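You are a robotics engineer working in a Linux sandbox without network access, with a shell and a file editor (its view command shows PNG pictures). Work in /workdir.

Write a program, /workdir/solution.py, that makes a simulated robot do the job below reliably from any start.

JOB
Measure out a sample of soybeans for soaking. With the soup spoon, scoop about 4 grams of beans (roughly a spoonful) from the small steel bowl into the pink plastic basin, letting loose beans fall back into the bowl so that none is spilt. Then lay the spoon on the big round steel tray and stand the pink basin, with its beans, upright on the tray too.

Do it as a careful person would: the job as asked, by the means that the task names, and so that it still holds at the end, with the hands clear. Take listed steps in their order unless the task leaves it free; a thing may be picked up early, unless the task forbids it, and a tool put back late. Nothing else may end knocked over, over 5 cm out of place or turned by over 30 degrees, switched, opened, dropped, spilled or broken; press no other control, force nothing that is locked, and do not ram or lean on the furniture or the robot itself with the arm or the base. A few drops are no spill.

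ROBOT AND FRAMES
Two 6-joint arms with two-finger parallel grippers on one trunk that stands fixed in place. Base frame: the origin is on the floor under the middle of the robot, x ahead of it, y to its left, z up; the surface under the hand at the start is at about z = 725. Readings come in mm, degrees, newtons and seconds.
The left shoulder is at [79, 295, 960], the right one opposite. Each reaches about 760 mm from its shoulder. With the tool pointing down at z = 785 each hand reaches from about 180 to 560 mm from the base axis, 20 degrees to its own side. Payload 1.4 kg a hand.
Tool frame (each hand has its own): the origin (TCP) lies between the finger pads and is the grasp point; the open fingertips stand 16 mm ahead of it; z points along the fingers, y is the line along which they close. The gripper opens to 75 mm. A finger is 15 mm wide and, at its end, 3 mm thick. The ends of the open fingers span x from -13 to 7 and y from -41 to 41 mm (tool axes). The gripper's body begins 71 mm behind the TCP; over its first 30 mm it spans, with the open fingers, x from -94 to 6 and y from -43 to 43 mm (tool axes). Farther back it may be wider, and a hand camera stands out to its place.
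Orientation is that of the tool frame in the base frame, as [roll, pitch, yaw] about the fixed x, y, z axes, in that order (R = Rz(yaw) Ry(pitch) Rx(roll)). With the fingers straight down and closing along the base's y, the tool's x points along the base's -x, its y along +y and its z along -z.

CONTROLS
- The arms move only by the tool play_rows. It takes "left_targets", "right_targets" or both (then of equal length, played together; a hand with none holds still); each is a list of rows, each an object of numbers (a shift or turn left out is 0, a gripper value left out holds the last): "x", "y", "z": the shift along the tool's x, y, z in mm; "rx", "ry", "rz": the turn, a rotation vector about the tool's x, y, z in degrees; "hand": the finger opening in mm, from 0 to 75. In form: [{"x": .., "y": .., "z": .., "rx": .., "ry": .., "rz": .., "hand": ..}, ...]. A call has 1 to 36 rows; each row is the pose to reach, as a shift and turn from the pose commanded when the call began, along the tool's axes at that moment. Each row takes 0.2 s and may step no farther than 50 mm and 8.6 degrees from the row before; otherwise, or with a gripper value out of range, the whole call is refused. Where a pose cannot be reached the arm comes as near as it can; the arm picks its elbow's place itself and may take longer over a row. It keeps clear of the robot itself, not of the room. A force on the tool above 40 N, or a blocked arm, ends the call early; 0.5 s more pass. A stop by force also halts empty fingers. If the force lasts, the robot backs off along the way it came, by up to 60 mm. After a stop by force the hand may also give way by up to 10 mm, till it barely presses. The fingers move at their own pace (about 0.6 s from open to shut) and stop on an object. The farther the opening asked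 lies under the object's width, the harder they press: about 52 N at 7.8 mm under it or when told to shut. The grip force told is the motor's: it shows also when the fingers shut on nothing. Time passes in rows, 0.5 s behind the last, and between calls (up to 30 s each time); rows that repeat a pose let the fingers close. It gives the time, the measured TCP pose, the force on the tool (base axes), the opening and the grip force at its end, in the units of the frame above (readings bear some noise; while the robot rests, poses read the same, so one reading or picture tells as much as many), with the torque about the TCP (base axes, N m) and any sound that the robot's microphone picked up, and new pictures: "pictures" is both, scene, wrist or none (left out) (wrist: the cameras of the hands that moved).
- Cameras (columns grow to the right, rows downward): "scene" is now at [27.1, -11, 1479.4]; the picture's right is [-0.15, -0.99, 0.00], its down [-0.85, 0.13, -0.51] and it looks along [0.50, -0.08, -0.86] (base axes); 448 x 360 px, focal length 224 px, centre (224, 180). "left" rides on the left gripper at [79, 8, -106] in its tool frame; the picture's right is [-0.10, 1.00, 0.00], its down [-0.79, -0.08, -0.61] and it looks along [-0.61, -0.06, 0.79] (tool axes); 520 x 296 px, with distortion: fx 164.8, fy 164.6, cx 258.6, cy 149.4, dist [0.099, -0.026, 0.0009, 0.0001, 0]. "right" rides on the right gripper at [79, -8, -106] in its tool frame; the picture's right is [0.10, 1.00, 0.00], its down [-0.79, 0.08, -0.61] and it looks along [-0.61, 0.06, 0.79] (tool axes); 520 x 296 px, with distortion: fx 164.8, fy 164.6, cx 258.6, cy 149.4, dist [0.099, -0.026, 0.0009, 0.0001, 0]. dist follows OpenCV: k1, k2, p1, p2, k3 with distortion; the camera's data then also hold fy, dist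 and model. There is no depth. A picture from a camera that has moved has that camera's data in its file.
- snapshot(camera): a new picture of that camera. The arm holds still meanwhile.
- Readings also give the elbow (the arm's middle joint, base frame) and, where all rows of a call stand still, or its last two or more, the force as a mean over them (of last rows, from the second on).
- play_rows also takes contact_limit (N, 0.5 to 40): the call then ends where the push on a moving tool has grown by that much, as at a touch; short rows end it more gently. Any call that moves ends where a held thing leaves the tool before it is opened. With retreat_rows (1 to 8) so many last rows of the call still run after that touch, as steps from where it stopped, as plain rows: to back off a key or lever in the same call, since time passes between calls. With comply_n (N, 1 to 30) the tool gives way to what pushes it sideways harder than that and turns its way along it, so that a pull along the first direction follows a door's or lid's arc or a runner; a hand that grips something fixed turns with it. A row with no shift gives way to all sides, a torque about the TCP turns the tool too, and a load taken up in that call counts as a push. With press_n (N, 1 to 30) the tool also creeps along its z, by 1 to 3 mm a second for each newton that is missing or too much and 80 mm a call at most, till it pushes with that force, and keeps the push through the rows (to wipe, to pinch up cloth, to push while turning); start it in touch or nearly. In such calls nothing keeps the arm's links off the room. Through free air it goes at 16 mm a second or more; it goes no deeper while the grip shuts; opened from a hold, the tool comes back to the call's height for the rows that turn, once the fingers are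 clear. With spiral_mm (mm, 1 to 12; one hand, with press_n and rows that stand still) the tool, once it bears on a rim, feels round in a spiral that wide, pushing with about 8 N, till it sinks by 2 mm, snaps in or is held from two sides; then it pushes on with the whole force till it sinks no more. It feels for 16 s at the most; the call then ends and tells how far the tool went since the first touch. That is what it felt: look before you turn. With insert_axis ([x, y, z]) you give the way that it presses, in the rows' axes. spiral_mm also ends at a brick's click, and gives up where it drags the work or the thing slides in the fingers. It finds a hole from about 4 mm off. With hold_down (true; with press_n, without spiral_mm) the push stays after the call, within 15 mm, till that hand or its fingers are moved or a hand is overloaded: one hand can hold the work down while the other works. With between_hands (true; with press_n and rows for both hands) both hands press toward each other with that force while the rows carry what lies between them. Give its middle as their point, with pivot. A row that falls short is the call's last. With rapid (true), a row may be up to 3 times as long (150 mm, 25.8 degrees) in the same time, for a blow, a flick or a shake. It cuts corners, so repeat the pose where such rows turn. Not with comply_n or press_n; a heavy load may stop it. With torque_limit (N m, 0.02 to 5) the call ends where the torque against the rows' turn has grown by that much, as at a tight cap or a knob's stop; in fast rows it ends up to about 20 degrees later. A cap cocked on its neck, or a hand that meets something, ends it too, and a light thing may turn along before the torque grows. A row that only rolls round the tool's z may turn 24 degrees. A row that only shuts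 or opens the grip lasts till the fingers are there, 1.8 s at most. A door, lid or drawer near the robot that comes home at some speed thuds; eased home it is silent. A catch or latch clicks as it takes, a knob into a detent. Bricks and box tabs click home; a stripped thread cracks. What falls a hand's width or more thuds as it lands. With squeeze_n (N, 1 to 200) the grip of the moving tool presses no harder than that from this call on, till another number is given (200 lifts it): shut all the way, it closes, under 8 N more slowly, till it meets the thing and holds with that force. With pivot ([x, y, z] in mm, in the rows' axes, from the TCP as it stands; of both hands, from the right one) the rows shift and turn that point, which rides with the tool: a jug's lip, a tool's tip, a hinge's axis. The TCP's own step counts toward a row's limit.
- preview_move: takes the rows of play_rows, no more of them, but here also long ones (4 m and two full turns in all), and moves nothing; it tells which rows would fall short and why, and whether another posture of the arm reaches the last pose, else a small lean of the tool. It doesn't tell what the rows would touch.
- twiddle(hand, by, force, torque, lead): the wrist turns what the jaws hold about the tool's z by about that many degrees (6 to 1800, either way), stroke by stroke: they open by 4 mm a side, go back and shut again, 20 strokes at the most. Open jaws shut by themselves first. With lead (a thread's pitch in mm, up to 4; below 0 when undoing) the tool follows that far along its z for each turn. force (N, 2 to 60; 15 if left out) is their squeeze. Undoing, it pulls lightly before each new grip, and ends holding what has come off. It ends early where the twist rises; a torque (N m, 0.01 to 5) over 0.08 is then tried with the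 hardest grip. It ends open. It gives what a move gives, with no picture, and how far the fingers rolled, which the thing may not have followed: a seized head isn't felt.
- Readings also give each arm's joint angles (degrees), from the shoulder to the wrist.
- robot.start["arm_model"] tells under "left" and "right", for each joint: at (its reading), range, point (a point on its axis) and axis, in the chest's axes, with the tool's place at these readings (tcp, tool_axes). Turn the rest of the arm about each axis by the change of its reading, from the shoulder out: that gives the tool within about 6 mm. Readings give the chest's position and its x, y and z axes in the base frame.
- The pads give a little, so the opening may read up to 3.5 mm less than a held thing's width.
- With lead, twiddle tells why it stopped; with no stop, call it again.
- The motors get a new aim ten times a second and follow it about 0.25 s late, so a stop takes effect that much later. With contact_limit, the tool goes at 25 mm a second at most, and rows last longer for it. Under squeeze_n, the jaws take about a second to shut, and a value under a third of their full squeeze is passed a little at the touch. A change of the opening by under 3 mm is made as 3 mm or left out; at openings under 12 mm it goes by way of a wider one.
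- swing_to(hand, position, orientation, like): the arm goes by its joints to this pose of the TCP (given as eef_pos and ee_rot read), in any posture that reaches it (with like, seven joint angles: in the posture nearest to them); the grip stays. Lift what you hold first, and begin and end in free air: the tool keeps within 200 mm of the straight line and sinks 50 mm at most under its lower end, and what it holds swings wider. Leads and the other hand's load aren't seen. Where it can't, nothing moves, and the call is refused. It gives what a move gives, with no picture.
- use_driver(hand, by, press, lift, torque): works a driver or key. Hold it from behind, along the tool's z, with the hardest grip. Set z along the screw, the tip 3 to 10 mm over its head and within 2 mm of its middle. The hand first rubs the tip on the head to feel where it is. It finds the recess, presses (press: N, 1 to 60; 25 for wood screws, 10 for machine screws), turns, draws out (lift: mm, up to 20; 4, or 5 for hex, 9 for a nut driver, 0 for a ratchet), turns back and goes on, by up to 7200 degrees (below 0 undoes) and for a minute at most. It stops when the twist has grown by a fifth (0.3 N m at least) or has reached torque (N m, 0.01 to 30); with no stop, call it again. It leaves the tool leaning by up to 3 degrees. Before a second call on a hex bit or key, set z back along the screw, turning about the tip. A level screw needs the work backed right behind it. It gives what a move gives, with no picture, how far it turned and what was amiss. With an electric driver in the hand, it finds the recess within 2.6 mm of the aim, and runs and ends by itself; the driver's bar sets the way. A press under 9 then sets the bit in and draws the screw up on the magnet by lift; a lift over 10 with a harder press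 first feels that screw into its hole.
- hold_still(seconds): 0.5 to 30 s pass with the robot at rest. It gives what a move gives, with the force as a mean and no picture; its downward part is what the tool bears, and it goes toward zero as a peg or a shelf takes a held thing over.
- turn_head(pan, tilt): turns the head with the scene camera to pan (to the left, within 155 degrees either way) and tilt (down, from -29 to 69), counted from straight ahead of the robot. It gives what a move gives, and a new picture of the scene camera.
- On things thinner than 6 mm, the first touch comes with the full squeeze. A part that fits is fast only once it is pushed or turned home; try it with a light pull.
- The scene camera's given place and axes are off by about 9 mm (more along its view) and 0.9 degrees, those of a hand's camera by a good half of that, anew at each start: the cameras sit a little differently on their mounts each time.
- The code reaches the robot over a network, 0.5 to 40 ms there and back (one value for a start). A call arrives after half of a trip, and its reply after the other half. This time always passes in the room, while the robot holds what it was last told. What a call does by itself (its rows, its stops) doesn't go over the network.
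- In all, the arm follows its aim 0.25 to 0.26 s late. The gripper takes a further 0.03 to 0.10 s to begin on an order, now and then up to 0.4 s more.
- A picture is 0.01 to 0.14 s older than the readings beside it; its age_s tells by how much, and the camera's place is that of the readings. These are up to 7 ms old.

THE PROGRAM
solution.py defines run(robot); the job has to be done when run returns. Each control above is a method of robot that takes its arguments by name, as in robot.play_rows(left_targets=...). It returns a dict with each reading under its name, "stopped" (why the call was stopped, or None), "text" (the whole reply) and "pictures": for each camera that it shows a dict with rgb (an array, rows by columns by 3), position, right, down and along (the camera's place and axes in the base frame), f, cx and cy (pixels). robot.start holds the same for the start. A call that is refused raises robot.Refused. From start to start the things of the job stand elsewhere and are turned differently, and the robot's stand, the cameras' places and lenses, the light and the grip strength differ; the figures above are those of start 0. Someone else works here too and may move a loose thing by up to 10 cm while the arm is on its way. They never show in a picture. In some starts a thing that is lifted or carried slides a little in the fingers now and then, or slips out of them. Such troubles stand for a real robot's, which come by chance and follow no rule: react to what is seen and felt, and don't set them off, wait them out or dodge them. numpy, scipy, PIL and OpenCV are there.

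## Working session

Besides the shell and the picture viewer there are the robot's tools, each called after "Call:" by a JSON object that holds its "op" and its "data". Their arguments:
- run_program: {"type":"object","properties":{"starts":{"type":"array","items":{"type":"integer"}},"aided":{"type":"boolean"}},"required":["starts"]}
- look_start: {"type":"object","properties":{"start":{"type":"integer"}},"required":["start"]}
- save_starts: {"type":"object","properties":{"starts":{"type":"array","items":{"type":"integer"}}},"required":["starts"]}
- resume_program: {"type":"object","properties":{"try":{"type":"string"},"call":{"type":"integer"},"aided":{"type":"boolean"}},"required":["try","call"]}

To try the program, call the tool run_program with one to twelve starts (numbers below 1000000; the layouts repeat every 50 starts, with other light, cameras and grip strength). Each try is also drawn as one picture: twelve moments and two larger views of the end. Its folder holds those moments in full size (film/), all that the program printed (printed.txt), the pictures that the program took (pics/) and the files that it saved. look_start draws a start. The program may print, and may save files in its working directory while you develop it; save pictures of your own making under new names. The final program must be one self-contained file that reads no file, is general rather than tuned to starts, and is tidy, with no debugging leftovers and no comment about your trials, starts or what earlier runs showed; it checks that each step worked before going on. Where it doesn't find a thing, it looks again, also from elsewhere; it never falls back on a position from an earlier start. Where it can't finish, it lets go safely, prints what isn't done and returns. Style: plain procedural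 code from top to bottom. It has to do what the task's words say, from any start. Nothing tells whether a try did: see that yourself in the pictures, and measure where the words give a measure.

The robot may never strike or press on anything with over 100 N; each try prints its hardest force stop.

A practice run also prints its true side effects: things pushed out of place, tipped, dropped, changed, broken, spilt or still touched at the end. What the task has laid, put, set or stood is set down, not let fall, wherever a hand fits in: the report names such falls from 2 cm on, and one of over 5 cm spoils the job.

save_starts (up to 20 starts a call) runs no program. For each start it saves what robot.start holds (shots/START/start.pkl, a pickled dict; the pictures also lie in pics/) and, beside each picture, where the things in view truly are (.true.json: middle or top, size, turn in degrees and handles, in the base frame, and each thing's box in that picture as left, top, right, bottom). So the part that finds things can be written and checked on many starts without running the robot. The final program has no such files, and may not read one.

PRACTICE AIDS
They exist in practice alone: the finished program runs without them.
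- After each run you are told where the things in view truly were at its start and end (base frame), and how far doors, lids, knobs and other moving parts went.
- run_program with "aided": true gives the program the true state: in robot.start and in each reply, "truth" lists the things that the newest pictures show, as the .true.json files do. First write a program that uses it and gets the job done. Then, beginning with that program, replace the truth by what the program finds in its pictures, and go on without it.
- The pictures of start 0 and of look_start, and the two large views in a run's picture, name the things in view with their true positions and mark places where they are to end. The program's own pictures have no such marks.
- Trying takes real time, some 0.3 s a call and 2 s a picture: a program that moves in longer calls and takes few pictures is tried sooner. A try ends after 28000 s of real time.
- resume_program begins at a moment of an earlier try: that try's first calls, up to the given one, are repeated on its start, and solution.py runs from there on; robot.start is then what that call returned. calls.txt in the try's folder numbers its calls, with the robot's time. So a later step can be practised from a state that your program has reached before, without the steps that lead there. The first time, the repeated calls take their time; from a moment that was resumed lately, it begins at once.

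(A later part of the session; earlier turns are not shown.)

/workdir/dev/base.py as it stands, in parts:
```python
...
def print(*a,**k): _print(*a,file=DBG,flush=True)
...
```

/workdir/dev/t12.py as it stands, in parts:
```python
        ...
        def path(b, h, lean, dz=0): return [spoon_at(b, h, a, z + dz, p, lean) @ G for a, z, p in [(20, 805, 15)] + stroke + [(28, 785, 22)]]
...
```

View /workdir/dev/m1.png

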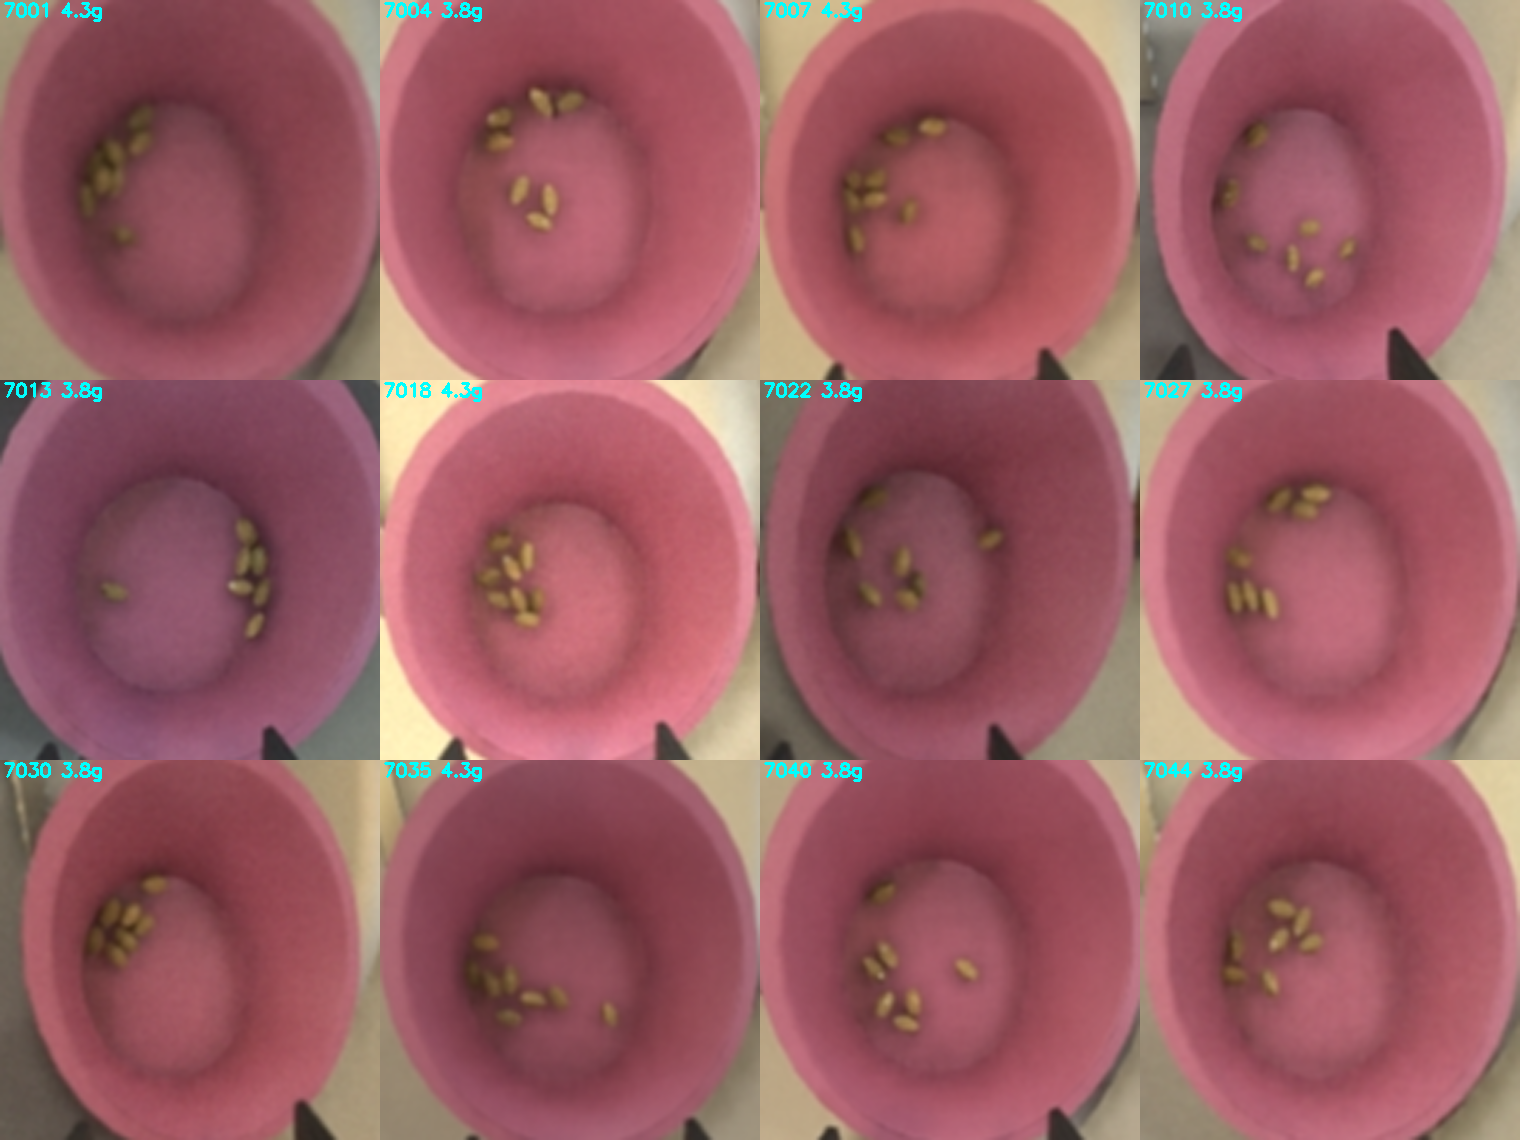

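View /workdir/dev/m2.png

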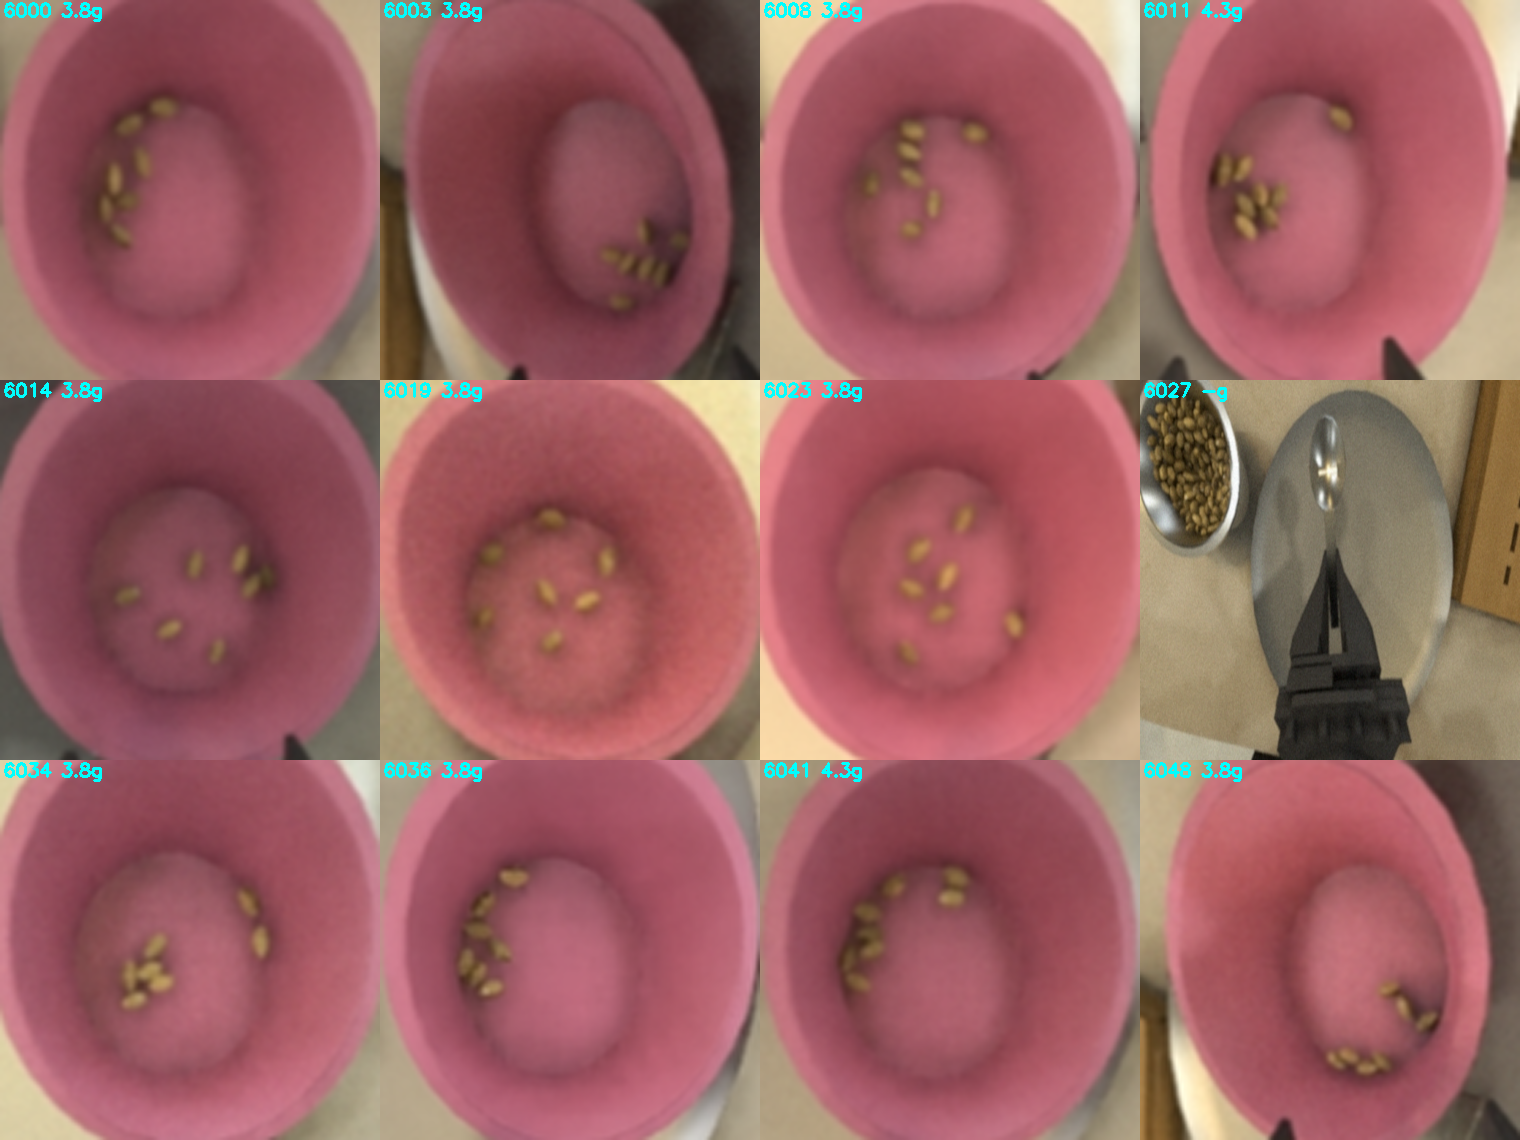

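```bash
cd /workdir && python3 - <<'E'
import glob,cv2,numpy as np,os
ims=[]
for s,a,b in (('7007',3,19),('7040',3,11),('7044',3,11)):
    fs=[f for f in sorted(glob.glob(f'runs/070_start{s}/pics/*.png')) if 'right' not in f][a:b]
    for f in fs:
        im=cv2.resize(cv2.imread(f),(390,222)); cv2.putText(im,s+' '+os.path.basename(f)[:-4],(3,16),0,.55,(0,255,0),2); ims.append(im)
cv2.imwrite('dev/m1.png',np.vstack([np.hstack(ims[i:i+4]) for i in range(0,len(ims),4)]))
ims=[]
for r in sorted(glob.glob('runs/070_*')):
    f=sorted(glob.glob(r+'/pics/*_scene.png'))[-1]; im=cv2.imread(f)
    lab=cv2.cvtColor(im.astype(np.float32)/255,cv2.COLOR_BGR2Lab); m=((lab[...,1]>18)&(lab[...,2]<lab[...,1]*0.45)&(lab[...,0]>35)).astype(np.uint8); m[:70]=0
    n,l,st,c=cv2.connectedComponentsWithStats(m); k=1+np.argmax(st[1:,4])
    im=cv2.resize(cv2.getRectSubPix(im,(200,130),(float(c[k,0]-45),float(c[k,1]-8))),(400,260),interpolation=cv2.INTER_CUBIC); cv2.putText(im,r[-4:],(3,16),0,.55,(0,255,0),2); ims.append(im)
cv2.imwrite('dev/m2.png',np.vstack([np.hstack(ims[i:i+4]) for i in range(0,len(ims),4)]))
E
```

```text
(no output)
```

View /workdir/dev/m1.png

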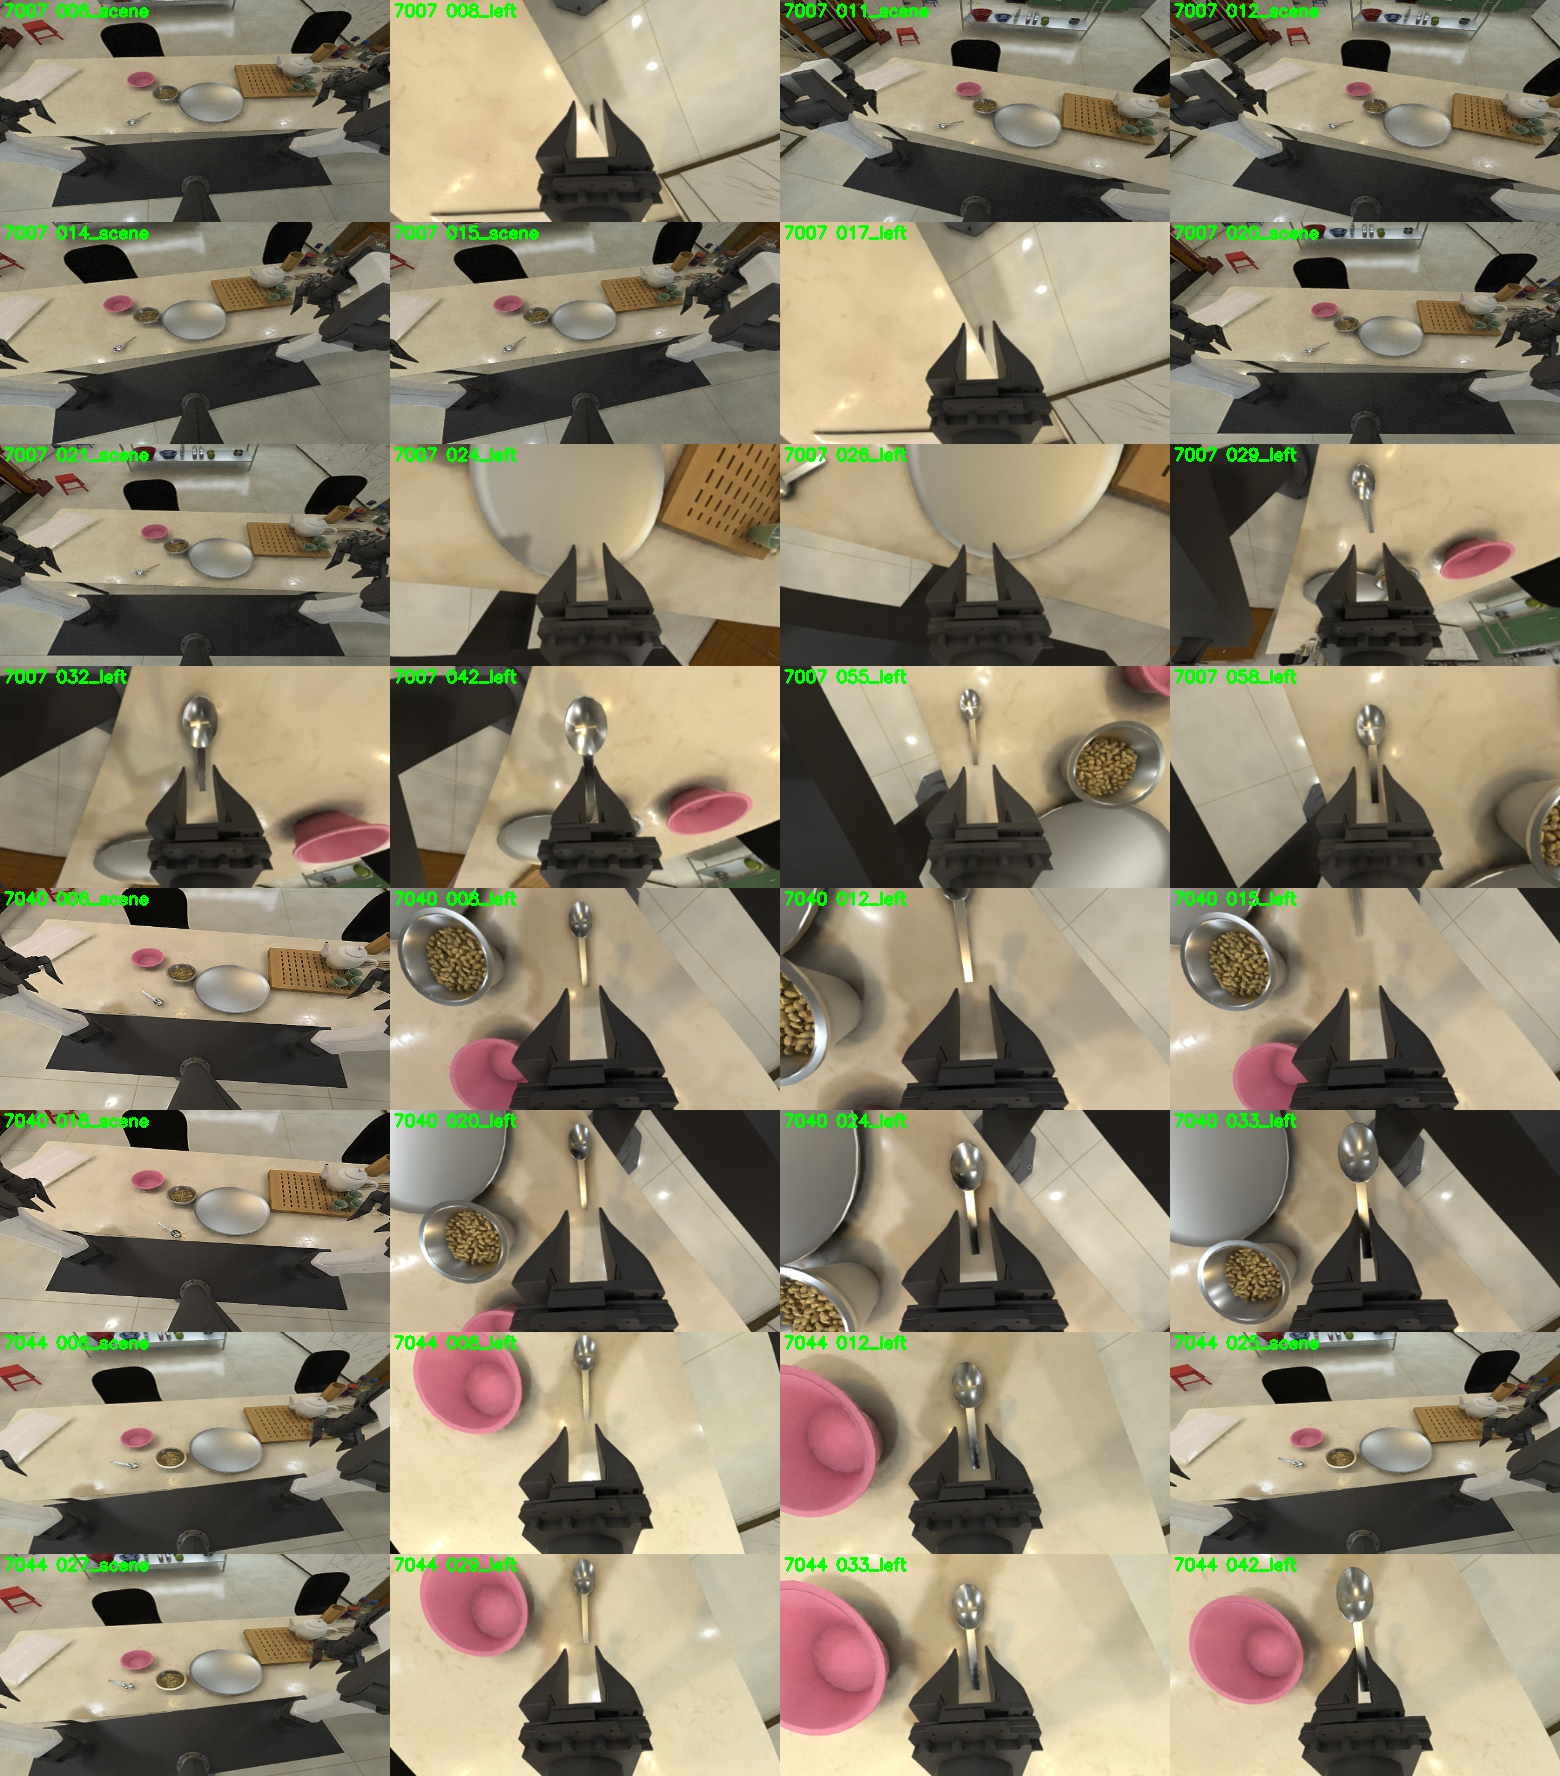

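View /workdir/dev/m2.png

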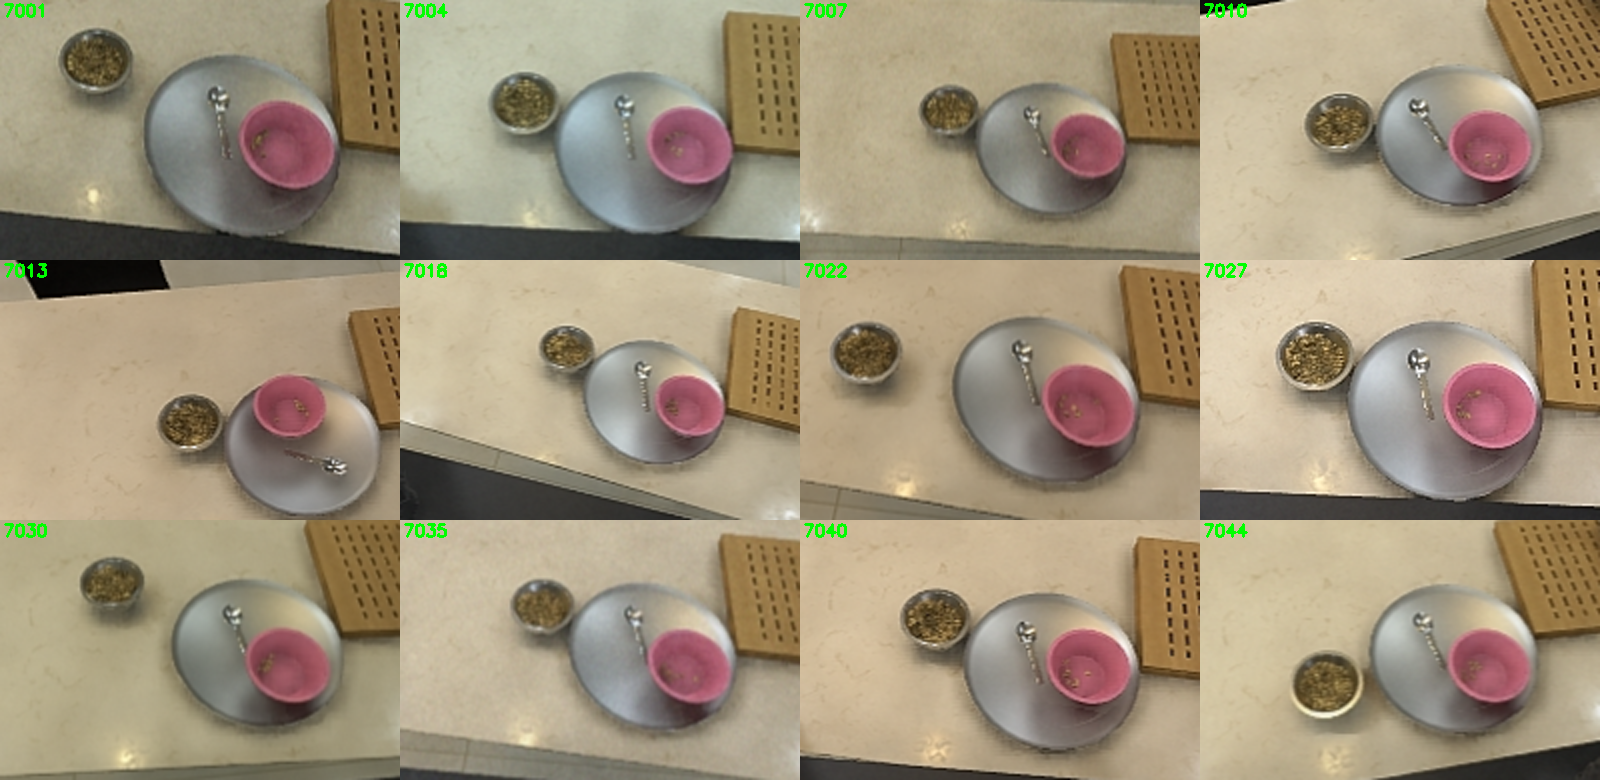

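```bash
cd /workdir && md5sum solution.py && python3 -c "import ast;ast.parse(open('solution.py').read());print('parses')" && wc -l solution.py && grep -nE "open\(|truth|imwrite|pickle|np\.load|imread" solution.py | head
```

```text
b17db6b08904c580fa069c06a978e986  solution.py
parses
1460 solution.py
```

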